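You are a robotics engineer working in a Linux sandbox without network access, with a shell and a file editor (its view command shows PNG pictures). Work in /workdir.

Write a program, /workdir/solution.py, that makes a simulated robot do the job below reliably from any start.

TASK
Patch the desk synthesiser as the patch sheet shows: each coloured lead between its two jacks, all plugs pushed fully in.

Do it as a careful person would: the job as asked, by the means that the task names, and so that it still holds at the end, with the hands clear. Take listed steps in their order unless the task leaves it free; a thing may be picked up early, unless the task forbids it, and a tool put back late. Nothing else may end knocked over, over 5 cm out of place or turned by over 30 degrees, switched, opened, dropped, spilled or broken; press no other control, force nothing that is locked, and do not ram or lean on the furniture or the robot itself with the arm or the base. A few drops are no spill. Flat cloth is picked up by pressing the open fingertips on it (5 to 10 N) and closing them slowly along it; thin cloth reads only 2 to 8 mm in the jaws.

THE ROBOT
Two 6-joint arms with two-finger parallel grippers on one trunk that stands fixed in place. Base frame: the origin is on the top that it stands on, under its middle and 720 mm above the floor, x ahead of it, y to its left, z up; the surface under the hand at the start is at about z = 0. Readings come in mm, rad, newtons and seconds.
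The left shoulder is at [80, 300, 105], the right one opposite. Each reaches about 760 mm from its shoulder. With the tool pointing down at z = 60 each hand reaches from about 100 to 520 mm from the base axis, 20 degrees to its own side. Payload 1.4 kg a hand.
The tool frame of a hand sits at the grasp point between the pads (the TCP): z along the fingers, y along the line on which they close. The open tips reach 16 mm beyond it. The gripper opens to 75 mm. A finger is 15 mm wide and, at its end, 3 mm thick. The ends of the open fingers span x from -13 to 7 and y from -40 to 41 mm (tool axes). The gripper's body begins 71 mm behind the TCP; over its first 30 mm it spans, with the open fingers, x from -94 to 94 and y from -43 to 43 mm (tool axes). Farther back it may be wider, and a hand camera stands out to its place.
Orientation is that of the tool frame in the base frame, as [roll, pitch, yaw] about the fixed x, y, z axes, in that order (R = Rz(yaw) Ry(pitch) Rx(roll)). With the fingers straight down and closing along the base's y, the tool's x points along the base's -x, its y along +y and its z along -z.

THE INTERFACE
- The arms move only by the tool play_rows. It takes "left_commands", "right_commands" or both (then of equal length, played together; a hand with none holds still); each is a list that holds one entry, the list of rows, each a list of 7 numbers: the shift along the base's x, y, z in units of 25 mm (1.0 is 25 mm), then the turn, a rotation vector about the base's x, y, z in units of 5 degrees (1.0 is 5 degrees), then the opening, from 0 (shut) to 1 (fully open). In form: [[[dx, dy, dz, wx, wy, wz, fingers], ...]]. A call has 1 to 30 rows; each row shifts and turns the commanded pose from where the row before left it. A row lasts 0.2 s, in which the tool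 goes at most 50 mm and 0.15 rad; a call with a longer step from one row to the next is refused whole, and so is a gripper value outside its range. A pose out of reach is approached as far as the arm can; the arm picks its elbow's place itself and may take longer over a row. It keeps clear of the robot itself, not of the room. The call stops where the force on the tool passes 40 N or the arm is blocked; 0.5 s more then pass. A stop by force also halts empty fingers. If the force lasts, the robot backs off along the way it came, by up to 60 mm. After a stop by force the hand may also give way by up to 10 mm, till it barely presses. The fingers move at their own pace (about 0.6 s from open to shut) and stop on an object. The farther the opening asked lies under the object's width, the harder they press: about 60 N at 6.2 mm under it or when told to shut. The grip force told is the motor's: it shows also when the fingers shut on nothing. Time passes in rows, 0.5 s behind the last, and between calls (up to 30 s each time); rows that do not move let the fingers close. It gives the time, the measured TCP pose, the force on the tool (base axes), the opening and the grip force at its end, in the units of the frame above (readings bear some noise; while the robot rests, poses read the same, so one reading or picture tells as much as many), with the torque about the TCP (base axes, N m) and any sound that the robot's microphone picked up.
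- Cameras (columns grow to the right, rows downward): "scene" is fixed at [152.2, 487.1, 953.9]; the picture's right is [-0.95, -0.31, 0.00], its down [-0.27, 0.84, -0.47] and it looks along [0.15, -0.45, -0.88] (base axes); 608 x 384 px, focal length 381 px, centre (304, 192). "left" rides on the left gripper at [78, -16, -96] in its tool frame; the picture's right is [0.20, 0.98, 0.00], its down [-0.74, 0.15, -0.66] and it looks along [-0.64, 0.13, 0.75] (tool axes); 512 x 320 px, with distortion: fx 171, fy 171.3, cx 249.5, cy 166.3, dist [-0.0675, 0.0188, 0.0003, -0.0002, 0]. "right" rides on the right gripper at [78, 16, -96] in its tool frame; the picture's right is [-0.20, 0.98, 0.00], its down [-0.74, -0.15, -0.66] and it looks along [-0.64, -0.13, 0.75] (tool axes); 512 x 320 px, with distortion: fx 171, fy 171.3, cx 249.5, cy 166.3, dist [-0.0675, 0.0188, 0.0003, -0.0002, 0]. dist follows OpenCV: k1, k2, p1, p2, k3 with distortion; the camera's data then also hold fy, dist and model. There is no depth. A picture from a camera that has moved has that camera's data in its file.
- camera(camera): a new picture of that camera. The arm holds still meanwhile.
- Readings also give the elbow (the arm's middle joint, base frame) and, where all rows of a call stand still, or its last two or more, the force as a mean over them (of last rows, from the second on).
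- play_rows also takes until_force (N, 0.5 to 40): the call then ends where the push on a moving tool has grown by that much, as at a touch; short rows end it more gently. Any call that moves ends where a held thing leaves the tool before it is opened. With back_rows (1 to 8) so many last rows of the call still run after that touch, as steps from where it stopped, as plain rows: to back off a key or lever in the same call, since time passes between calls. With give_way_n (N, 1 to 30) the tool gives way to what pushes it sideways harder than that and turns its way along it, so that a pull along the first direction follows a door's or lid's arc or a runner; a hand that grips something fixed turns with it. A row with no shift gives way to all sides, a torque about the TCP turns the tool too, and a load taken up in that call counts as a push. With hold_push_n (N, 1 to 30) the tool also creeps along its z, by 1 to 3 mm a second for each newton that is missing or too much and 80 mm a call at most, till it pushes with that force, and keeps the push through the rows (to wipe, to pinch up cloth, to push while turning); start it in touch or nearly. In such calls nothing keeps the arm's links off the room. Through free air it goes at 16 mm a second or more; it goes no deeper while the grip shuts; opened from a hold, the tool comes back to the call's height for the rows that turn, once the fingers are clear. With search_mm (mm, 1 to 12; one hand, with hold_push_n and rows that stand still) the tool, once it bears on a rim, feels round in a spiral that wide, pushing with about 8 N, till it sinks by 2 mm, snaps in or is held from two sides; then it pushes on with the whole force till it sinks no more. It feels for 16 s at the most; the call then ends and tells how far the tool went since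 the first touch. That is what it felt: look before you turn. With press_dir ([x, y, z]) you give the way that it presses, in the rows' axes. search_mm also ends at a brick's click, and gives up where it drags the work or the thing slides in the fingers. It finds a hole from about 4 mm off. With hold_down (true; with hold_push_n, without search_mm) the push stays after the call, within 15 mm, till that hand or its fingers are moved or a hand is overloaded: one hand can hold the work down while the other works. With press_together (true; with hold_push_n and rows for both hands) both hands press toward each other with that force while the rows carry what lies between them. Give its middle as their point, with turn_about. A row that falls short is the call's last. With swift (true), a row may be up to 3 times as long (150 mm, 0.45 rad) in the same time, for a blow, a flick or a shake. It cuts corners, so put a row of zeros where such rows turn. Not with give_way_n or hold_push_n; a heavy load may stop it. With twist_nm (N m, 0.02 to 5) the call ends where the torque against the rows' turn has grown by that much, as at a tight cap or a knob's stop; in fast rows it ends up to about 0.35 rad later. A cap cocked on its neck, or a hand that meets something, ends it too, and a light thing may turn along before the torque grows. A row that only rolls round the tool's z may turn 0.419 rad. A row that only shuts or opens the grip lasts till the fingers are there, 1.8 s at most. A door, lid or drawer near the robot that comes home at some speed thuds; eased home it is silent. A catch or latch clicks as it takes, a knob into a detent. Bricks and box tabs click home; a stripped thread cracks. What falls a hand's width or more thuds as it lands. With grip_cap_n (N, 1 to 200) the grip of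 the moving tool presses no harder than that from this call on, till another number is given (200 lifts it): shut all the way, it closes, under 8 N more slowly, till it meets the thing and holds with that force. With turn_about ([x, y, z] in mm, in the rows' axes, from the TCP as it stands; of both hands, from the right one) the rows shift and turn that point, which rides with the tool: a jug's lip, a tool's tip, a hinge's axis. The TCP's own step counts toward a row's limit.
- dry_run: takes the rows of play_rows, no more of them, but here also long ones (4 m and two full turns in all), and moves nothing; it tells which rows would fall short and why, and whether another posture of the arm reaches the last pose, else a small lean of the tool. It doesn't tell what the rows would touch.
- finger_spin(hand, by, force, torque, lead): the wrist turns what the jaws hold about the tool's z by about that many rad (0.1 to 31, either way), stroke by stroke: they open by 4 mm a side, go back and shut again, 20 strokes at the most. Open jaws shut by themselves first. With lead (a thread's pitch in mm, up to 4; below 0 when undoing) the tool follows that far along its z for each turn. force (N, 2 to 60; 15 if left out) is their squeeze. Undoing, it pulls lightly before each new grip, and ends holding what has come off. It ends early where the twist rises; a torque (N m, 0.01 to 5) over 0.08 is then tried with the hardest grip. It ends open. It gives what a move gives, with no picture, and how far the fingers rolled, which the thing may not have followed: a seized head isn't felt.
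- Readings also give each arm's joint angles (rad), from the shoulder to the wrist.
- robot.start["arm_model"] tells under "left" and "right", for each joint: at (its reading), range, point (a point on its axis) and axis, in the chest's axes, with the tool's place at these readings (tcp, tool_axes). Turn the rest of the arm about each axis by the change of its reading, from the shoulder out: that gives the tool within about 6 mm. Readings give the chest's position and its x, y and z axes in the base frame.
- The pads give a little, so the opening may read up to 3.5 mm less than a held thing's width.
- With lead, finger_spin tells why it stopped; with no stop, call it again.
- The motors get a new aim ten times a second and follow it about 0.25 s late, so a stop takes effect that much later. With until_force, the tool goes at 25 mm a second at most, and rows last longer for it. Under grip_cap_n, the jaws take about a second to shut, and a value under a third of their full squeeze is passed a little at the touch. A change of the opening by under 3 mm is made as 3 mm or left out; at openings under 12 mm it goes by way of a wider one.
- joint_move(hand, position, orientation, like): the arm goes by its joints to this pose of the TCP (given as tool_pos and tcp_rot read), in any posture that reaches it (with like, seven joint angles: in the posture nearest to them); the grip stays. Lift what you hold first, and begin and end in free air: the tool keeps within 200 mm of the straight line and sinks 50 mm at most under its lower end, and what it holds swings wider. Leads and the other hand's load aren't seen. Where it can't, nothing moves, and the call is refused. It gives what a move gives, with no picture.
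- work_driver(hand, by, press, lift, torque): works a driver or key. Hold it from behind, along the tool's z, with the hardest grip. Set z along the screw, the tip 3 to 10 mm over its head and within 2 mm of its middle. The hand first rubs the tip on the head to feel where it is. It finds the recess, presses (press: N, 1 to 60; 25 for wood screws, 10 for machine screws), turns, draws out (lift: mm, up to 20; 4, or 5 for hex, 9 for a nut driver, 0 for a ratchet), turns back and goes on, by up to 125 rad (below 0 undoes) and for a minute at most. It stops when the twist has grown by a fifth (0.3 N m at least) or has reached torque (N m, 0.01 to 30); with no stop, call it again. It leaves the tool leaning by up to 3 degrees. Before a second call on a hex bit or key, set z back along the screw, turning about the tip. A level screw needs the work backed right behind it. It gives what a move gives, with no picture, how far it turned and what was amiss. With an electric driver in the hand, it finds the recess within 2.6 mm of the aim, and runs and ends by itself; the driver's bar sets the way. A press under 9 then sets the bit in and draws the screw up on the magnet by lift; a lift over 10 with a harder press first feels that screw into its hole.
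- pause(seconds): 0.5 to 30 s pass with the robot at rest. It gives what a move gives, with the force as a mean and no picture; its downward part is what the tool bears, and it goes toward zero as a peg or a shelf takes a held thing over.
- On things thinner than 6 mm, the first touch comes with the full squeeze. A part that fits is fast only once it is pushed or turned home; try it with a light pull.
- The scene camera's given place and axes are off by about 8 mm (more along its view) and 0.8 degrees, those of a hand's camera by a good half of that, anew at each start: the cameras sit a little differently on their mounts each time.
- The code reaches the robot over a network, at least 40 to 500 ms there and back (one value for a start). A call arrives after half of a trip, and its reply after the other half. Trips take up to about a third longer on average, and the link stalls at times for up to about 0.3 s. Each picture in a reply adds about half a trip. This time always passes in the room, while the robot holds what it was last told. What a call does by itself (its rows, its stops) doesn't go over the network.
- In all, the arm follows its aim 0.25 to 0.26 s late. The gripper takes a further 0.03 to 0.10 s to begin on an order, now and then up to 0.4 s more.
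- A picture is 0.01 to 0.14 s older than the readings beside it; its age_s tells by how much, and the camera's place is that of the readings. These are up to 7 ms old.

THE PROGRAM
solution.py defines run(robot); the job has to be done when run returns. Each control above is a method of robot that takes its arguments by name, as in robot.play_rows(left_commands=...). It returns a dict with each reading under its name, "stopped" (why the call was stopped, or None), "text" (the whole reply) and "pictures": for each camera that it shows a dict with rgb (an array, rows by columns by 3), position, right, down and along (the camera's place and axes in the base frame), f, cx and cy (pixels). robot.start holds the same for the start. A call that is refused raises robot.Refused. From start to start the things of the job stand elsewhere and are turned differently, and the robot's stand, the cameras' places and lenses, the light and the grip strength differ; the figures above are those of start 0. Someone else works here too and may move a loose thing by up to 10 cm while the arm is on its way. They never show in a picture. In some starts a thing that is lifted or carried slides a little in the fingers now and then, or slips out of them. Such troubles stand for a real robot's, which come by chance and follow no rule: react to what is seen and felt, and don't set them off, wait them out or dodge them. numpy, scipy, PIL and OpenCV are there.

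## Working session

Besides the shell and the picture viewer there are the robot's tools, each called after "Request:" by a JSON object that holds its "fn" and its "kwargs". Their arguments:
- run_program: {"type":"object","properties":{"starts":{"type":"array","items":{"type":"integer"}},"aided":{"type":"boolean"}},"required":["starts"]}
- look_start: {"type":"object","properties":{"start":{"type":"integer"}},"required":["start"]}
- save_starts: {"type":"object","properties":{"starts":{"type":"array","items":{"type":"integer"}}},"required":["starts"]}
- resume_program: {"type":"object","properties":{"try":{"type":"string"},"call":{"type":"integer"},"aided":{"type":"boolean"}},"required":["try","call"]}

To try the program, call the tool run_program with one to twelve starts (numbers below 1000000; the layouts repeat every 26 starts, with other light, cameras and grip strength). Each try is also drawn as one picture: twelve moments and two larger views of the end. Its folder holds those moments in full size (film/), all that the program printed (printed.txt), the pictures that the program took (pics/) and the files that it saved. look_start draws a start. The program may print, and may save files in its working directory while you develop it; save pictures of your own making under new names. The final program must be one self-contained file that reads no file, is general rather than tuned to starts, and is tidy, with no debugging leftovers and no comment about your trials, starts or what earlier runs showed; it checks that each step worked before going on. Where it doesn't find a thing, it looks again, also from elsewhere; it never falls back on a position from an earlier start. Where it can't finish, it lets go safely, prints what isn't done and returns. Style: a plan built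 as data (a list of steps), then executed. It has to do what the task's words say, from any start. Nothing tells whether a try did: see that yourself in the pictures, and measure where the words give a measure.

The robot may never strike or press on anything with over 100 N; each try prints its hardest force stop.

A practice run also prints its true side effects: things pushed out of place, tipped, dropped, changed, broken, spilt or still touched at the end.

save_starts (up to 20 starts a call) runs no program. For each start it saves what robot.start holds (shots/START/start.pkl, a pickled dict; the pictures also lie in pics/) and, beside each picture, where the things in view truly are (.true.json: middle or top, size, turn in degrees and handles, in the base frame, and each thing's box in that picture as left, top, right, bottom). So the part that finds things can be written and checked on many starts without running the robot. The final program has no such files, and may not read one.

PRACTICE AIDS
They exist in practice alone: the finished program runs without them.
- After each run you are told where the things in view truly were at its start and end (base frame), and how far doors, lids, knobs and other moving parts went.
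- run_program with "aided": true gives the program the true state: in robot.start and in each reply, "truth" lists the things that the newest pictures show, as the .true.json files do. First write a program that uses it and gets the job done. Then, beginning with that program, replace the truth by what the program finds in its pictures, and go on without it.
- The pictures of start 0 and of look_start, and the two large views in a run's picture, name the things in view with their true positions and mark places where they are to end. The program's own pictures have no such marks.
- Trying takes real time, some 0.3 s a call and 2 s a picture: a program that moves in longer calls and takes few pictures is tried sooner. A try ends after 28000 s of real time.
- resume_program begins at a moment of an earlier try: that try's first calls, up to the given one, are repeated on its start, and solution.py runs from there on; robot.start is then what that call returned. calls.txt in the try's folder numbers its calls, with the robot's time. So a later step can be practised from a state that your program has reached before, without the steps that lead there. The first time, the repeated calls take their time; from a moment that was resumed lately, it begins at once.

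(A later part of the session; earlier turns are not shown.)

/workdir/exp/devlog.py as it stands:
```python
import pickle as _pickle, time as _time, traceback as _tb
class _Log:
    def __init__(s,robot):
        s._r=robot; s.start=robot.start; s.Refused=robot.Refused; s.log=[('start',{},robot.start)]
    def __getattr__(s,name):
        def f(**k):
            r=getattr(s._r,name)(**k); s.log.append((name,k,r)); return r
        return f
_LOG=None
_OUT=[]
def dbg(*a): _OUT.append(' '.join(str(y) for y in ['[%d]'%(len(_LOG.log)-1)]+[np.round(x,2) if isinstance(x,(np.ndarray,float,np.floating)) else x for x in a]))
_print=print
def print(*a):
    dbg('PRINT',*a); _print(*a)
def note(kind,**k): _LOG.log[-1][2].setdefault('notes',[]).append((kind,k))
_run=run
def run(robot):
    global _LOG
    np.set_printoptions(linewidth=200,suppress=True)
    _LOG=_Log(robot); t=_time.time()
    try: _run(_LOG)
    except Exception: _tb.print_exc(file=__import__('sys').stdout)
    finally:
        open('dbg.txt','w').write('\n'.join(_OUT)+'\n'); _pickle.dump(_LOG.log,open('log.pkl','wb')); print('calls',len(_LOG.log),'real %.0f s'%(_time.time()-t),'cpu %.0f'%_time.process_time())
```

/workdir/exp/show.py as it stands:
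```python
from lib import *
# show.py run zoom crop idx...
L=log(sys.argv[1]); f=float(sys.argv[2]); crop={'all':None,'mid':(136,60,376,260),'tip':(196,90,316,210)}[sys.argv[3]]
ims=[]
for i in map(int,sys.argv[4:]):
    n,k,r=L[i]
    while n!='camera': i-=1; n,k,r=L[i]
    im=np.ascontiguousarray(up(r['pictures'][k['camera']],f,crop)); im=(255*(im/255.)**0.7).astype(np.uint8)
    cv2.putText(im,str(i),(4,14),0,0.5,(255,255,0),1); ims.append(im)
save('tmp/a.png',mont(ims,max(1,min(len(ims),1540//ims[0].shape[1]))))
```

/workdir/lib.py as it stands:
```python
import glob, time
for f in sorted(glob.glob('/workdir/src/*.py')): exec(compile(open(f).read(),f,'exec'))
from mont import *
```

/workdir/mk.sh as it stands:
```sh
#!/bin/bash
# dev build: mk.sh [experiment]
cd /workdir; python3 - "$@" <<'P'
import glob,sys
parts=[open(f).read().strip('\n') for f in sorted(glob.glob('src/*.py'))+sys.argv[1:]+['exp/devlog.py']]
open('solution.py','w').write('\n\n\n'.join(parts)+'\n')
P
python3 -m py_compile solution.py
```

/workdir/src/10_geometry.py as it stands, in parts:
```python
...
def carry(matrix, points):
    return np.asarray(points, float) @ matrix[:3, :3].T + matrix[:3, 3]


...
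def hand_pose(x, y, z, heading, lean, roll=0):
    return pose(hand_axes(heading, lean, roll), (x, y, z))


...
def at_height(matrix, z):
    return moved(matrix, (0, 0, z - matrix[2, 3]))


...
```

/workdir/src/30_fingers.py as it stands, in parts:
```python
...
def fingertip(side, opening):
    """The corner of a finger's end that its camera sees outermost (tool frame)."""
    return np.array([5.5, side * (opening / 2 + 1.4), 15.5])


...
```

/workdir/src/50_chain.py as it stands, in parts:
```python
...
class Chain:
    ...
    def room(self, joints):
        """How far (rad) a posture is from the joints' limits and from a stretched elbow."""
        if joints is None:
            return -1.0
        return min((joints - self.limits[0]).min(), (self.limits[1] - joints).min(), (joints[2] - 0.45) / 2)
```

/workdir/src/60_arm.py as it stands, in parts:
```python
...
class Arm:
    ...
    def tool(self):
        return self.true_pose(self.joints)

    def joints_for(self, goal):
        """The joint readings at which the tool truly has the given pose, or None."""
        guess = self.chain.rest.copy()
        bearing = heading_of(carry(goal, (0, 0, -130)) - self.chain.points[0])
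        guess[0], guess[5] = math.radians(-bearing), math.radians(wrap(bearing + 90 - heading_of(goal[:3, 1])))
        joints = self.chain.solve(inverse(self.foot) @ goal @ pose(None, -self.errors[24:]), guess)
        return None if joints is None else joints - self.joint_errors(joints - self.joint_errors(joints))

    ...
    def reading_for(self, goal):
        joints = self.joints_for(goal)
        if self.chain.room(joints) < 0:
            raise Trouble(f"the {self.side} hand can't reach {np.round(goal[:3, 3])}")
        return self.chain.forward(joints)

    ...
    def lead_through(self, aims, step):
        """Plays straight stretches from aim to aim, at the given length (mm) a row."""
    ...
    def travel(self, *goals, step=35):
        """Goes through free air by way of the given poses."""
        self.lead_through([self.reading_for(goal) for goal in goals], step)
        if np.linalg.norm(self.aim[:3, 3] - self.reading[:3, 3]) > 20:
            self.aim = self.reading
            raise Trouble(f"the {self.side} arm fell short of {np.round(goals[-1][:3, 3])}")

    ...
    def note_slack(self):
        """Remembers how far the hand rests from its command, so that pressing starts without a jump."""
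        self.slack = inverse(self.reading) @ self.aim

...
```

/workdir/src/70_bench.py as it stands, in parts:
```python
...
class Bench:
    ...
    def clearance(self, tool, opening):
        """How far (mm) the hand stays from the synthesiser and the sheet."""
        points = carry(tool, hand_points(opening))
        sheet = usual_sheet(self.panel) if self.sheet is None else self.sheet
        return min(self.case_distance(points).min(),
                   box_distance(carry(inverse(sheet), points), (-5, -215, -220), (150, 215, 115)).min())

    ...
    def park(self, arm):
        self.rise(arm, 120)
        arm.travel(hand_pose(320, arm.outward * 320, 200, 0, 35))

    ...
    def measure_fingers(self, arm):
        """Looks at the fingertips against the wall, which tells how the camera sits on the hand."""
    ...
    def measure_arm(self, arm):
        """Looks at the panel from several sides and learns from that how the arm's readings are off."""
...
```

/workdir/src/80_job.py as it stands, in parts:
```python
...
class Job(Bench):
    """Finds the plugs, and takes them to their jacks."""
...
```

View /workdir/tmp/a.png

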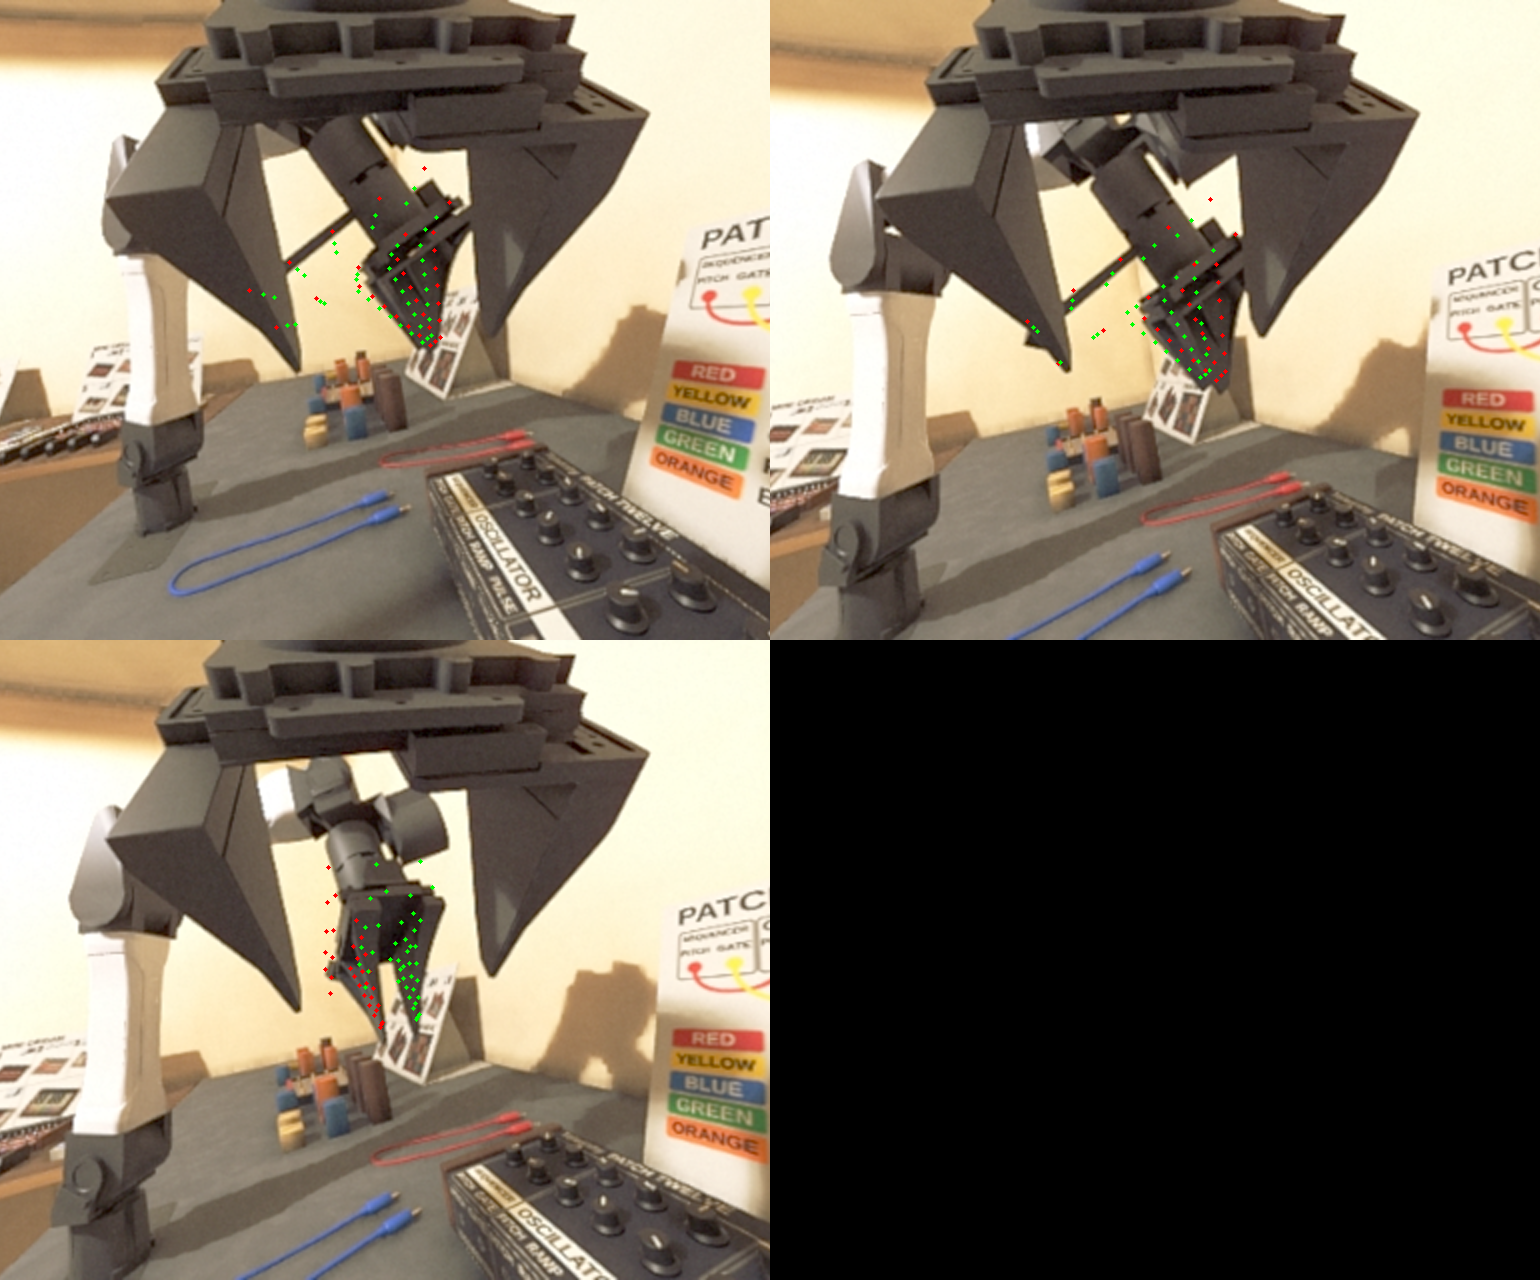

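```bash
cd /workdir && python3 exp/layouts.py | tail -3 | cut -c1-600; cp tmp/a.png tmp/layouts.png
```

```text
{'red patch lead', 'new capsule', 'yellow plug', 'blue plug', 'red plug', 'desk synthesiser', 'orange patch lead', 'diffuser block', 'yellow patch lead', 'orange plug', 'green plug', 'blue patch lead', 'green patch lead'}
```

View /workdir/tmp/layouts.png

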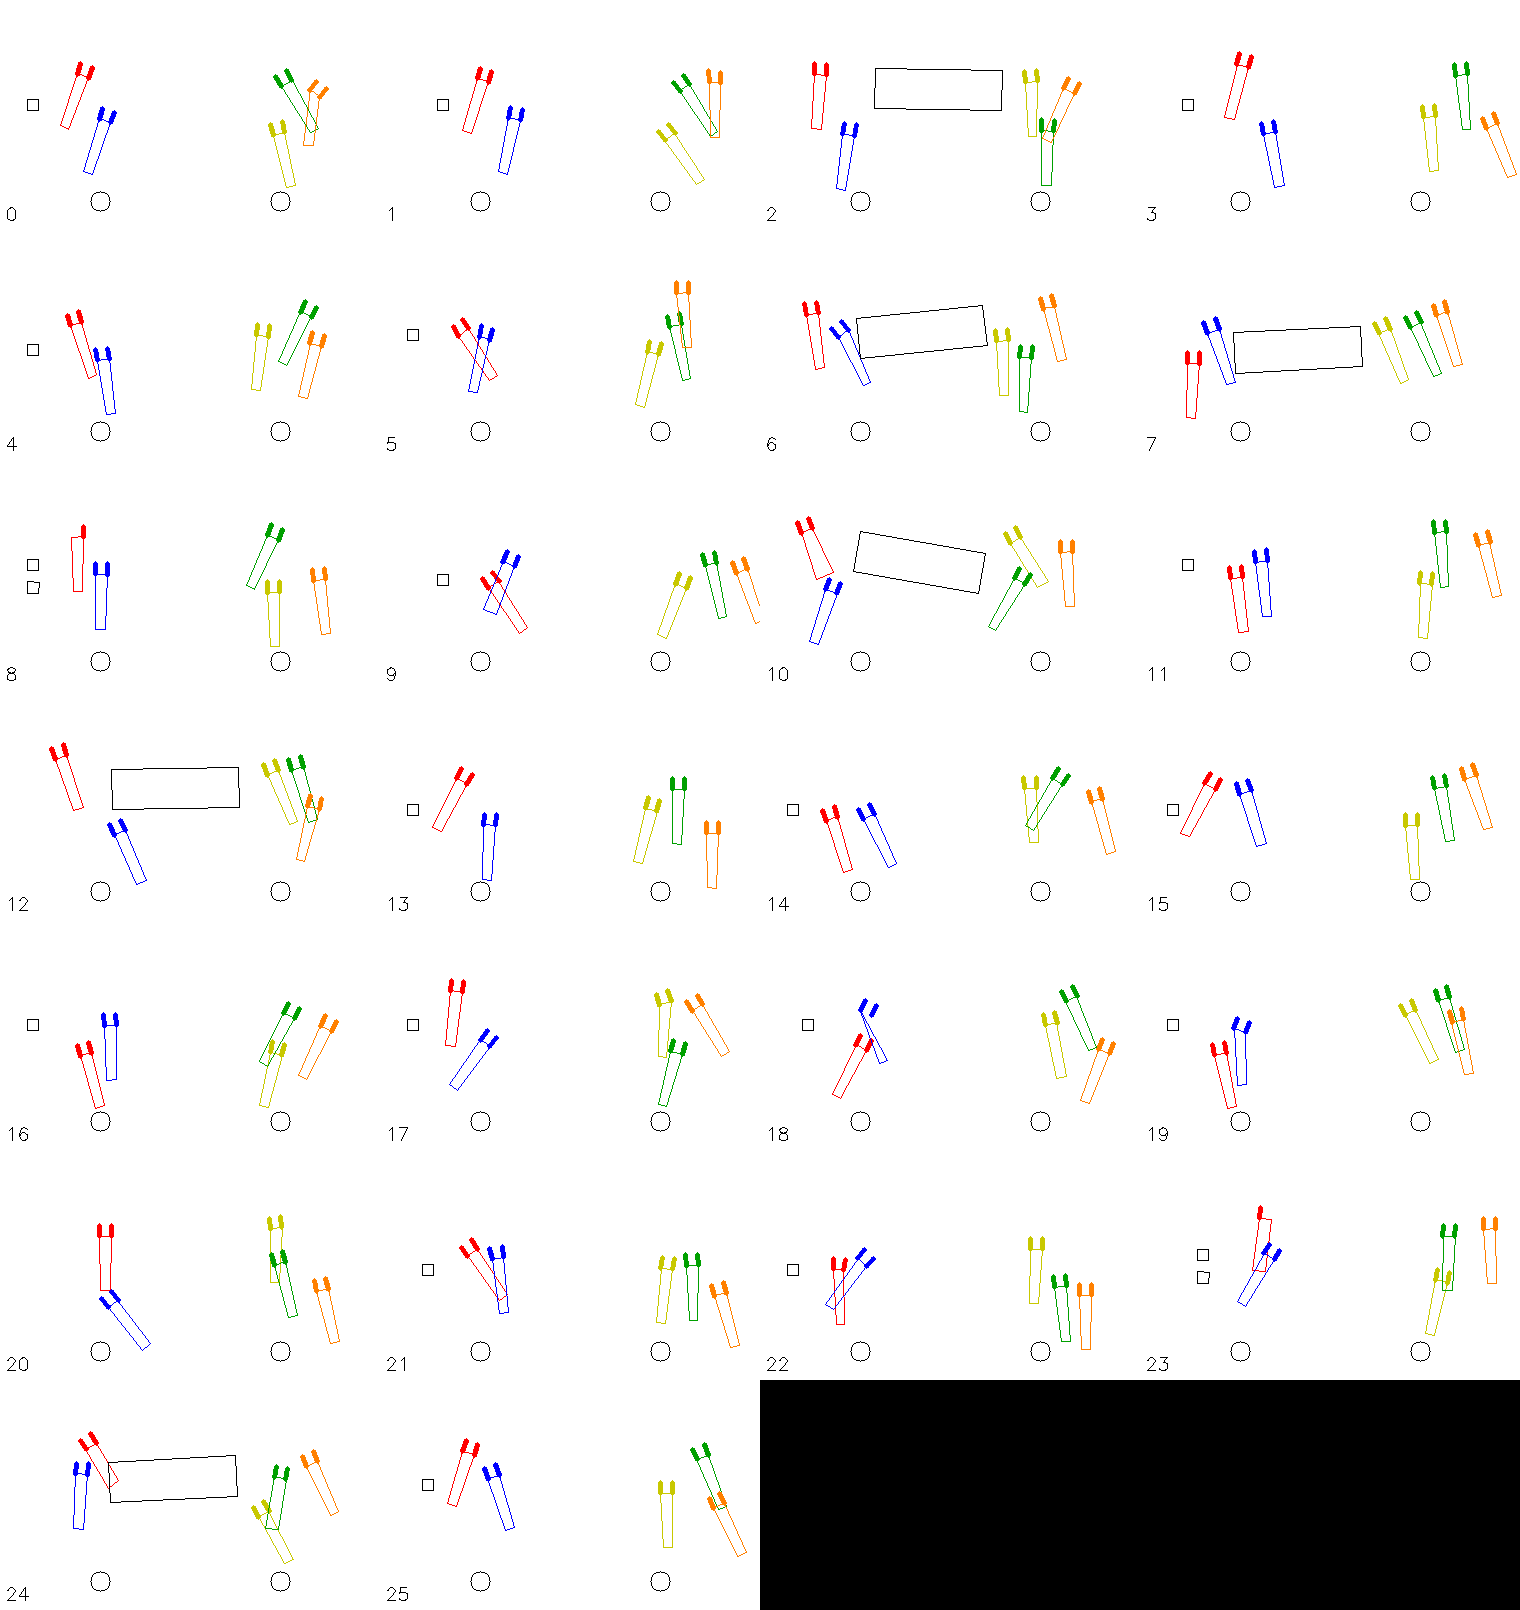

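```bash
cd /workdir && ls runs/014_start24 runs/014_start24/film; grep -v -E "press|aimed|cal " runs/014_start24/printed.txt | cut -c1-190 | grep -n -i -E "red|lay|take|Not done" | head -60
```

```text
runs/014_start24:
calls.txt
dbg.txt
film
film.png
log.pkl
pics
printed.txt
solution.py

runs/014_start24/film:
00_0s.png
01_34s.png
02_67s.png
03_100s.png
04_130s.png
05_166s.png
06_222s.png
07_280s.png
08_349s.png
09_435s.png
10_542s.png
11_667s.png
17:[40] take blue [465.95 380.13] -3.74 left (False, 28.0, 0) True
29:[70] take blue [332.01 328.11] 47.75 left (False, 28.0, 0) True
38:[93] take green [ 448.33 -324.52] -11.02 right (False, 28.0, 0) True
49:[123] take green [ 434.66 -269.87] -3.85 right (False, 28.0, 0) True
56:[146] STEP red lead into SEQUENCER PITCH
57:[146] take red [549.72 358.04] 30.4 left (False, 14, -12) False
63:[161] lay [217.08 226.17] 3.18
64:red lead into SEQUENCER PITCH: the red plug lies where no hand can take it
65:[165] STEP red lead into SEQUENCER PITCH
66:red lead into SEQUENCER PITCH: the red plug lies where no hand can take it
67:[166] STEP red lead into SEQUENCER PITCH
68:red lead into SEQUENCER PITCH: the red plug lies where no hand can take it
69:[166] STEP red lead into OSCILLATOR PITCH
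70:red lead into OSCILLATOR PITCH: the red plug lies where no hand can take it
71:[166] STEP red lead into OSCILLATOR PITCH
72:red lead into OSCILLATOR PITCH: the red plug lies where no hand can take it
73:[166] STEP red lead into OSCILLATOR PITCH
74:red lead into OSCILLATOR PITCH: the red plug lies where no hand can take it
76:[166] take orange [ 489.54 -380.39] 23.18 right (False, 28.0, 0) True
87:[196] take orange [ 414.59 -357.96] -35.31 right (False, 28.0, 0) True
94:[215] take yellow [ 320.77 -216.55] 28.25 right (False, 28.0, 0) True
102:[235] take yellow [ 344.  -250.1] -38.12 right (False, 28.0, 0) True
119:[269] STEP red lead into SEQUENCER PITCH
120:red lead into SEQUENCER PITCH: the red plug lies where no hand can take it
121:[269] STEP red lead into SEQUENCER PITCH
122:red lead into SEQUENCER PITCH: the red plug lies where no hand can take it
123:[269] STEP red lead into SEQUENCER PITCH
124:red lead into SEQUENCER PITCH: the red plug lies where no hand can take it
125:[269] STEP red lead into OSCILLATOR PITCH
126:red lead into OSCILLATOR PITCH: the red plug lies where no hand can take it
127:[269] STEP red lead into OSCILLATOR PITCH
128:red lead into OSCILLATOR PITCH: the red plug lies where no hand can take it
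129:[269] STEP red lead into OSCILLATOR PITCH
130:red lead into OSCILLATOR PITCH: the red plug lies where no hand can take it
140:[281] STEP red lead into SEQUENCER PITCH
141:red lead into SEQUENCER PITCH: the red plug lies where no hand can take it
142:[281] STEP red lead into SEQUENCER PITCH
143:red lead into SEQUENCER PITCH: the red plug lies where no hand can take it
144:[281] STEP red lead into SEQUENCER PITCH
145:red lead into SEQUENCER PITCH: the red plug lies where no hand can take it
146:[281] STEP red lead into OSCILLATOR PITCH
147:red lead into OSCILLATOR PITCH: the red plug lies where no hand can take it
148:[281] STEP red lead into OSCILLATOR PITCH
149:red lead into OSCILLATOR PITCH: the red plug lies where no hand can take it
150:[281] STEP red lead into OSCILLATOR PITCH
151:red lead into OSCILLATOR PITCH: the red plug lies where no hand can take it
163:Not done: red lead into SEQUENCER PITCH; red lead into OSCILLATOR PITCH
```

```bash
cd /workdir && python3 exp/show.py 014_start24 1.45 all 31 33 148 160 165 281 && sed -n 1,16p runs/014_start24/printed.txt | cut -c1-250; sed -n 56,64p runs/014_start24/printed.txt | cut -c1-250
```

```text
[0] STEP park the left arm
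[1] STEP park the right arm
[2] STEP measure the left fingers
[6] STEP measure the left arm
[8] left cal 0.98 0.3 [372.94  74.02   0.     0.     0.     7.31]
[10] left cal 0.7 0.76 [369.69  56.22   0.     0.     0.     3.64]
[12] left cal 0.83 1.02 [370.03  57.35   0.     0.     0.     3.69]
[14] left cal 0.69 0.92 [370.89  55.75   0.     0.     0.     3.48]
[16] left cal 0.98 1.0 [369.64  55.79   0.     0.     0.     3.17]
[16] STEP measure the right fingers
[22] STEP measure the right arm
[24] right cal 0.85 1.06 [357.8   53.36   0.     0.     0.     2.55]
[26] right cal 0.79 1.05 [356.79  53.7    0.     0.     0.     2.68]
[28] right cal 0.69 1.05 [356.42  53.31   0.     0.     0.     2.65]
[30] right cal 0.76 1.03 [356.6   54.13   0.     0.     0.     2.78]
[32] right cal 0.97 1.09 [356.87  53.66   0.     0.     0.     3.18]
[93] STEP green lead into AMPLIFIER IN
[93] take green [ 448.33 -324.52] -11.02 right (False, 28.0, 0) True
[97] right sees g0.95/0.00(454,-284,-11) g0.95/0.00(446,-324,-11)
[99] touch 7 0.56 [ 0.6 -1.6  7.3]
[100] down 0.87 0.0 [ 5.81 -0.44  0.65] [ 0.26  0.26 -0.06] 0.56
[103] touch 7 0.87 [-1.1  0.4  5.8]
[104] down 0.88 0.0 [ 0.91 -0.04  0.88] [-0.08 -0.17  0.05] 0.87
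[110] hold [ 1.05 -0.23] 0.75 10.6
[111] aimed [0. 0.] [-6.98 -0.41 -0.71]
```

View /workdir/tmp/a.png

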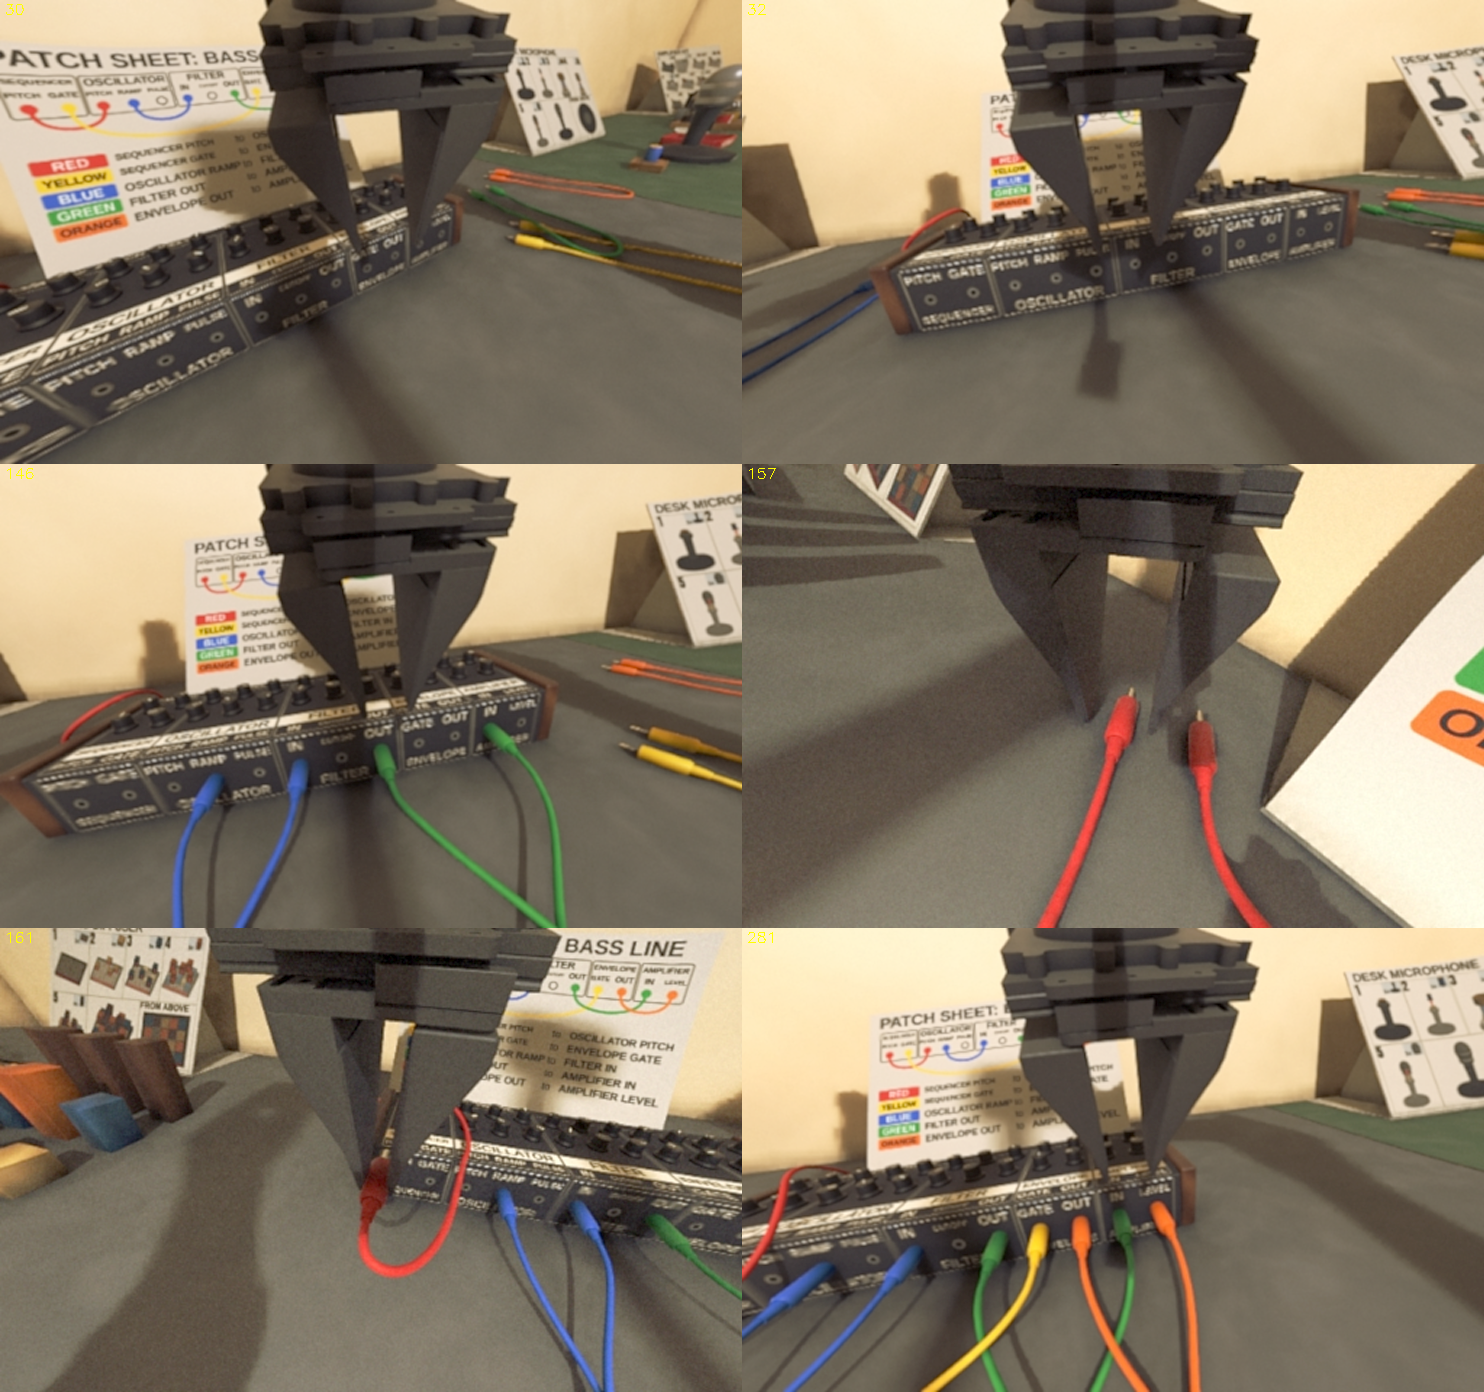

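```bash
cd /workdir && cat > exp/body.py <<'E'
def run(robot):
    job=Job(robot); L,R=job.arms
    for a in job.arms: job.park(a)
    job.measure_fingers(L); job.measure_arm(L)
    L.fingers=28
    for x,y,h,l,r in ((330,200,0,28,0),(330,200,0,28,45),(330,200,0,28,-45),(340,200,0,52,0),(340,200,0,42,28),(340,200,0,42,-28),(330,120,110,-50,0),(330,120,-110,-50,0),(330,150,150,-50,0)):
        x=job.panel[0,3]-45 if l>0 else job.panel[0,3]-120
        g=hand_pose(x,y-100,65,h,l,r)
        ok=L.chain.room(L.joints_for(g))>0.03 and L.chain.room(L.joints_for(at_height(g,0)))>0.03
        if not ok or job.clearance(at_height(g,10),28)<8: print('skip',h,l,r); continue
        try:
            L.travel(at_height(g,100),g); L.note_slack()
            for z in range(48,-8,-4):
                L.lead_through([L.reading_for(at_height(g,z))@L.slack],8)
                if L.tool[2,3]-z>5: break
            T=L.tool
            pts={'tip':[fingertip(s,28) for s in(1,-1)],'box+':[(94,s*43,-71) for s in(1,-1)],'box-':[(-94,s*43,-71) for s in(1,-1)],'mid+':[(94,0,-71)],'cam':[(78,-16,-96)],'rail':[(x,s*43,-66) for s in(1,-1) for x in(30,-60)]}
            print(h,l,r,'z',z,round(T[2,3],1),L.force,{k:round(float(carry(T,v)[:,2].min()),1) for k,v in pts.items()})
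            L.travel(at_height(g,100))
        except Trouble as t: print(t)
E
./mk.sh exp/body.py
```

```text
(no output)
```

Request:
{"fn": "run_program", "kwargs": {"starts": [3], "aided": true}}

```text
start 3: the program ran to its end; ended at 126 s after 76 calls; force stops 0; side effects: none; picture: runs/016_start3/film.png
truly, at the start (base frame, mm): red patch lead middle [435.0, 315.0, 3.0]; red plug middle [559.0, 304.0, 6.0], turned -104.0 degrees; red plug middle [549.0, 265.0, 6.0], turned -104.0 degrees; yellow patch lead middle [263.0, -341.0, 3.0]; yellow plug middle [383.0, -310.0, 6.0], turned -85.0 degrees; yellow plug middle [387.0, -350.0, 6.0], turned -85.0 degrees; blue patch lead middle [210.0, 184.0, 3.0]; blue plug middle [326.0, 227.0, 6.0], turned -79.0 degrees; blue plug middle [334.0, 187.0, 6.0], turned -79.0 degrees; green patch lead middle [401.0, -448.0, 3.0]; green plug middle [521.0, -415.0, 6.0], turned -84.0 degrees; green plug middle [525.0, -455.0, 6.0], turned -84.0 degrees; orange patch lead middle [239.0, -576.0, 3.0]; orange plug middle [345.0, -513.0, 6.0], turned -68.0 degrees; orange plug middle [360.0, -550.0, 6.0], turned -68.0 degrees; diffuser block middle [400.0, 473.0, 53.0], turned -90.0 degrees
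truly, at the end (base frame, mm): red patch lead middle [435.0, 315.0, 3.0]; red plug middle [559.0, 304.0, 6.0], turned -104.0 degrees; red plug middle [549.0, 265.0, 6.0], turned -104.0 degrees; yellow patch lead middle [263.0, -341.0, 3.0]; yellow plug middle [383.0, -310.0, 6.0], turned -85.0 degrees; yellow plug middle [387.0, -350.0, 6.0], turned -85.0 degrees; blue patch lead middle [210.0, 184.0, 3.0]; blue plug middle [326.0, 227.0, 6.0], turned -79.0 degrees; blue plug middle [334.0, 187.0, 6.0], turned -79.0 degrees; green patch lead middle [401.0, -448.0, 3.0]; green plug middle [521.0, -415.0, 6.0], turned -84.0 degrees; green plug middle [525.0, -455.0, 6.0], turned -84.0 degrees; orange patch lead middle [239.0, -576.0, 3.0]; orange plug middle [345.0, -513.0, 6.0], turned -68.0 degrees; orange plug middle [360.0, -550.0, 6.0], turned -68.0 degrees; desk synthesiser middle [426.0, -57.0, 36.0], turned -93.0 degrees
0 28 0 z 8 15.3 [-1.8 -0.5  8.8] {'tip': -1.0, 'box+': 34.2, 'box-': 121.9, 'mid+': 34.2, 'cam': 63.8, 'rail': 59.6}
the left hand can't reach [313. 100. 100.]
0 28 -45 z 16 22.5 [-2.1  1.1  4.4] {'tip': 0.1, 'box+': 2.9, 'box-': 66.5, 'mid+': 33.8, 'cam': 65.9, 'rail': 21.5}
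0 52 0 z 8 14.5 [-3.1  1.4  6.8] {'tip': 0.8, 'box+': -18.0, 'box-': 132.3, 'mid+': -18.0, 'cam': 9.8, 'rail': 30.2}
0 42 28 z 16 22.3 [-1.3  0.5  4.4] {'tip': 1.6, 'box+': -6.8, 'box-': 103.9, 'mid+': 13.5, 'cam': 31.8, 'rail': 27.6}
0 42 -28 z 12 20.7 [-4.8  3.8  8.6] {'tip': 0.1, 'box+': -11.5, 'box-': 101.4, 'mid+': 9.3, 'cam': 42.6, 'rail': 23.7}
skip 110 -50 0
skip -110 -50 0
skip 150 -50 0
calls 77 real 133 s cpu 15
```

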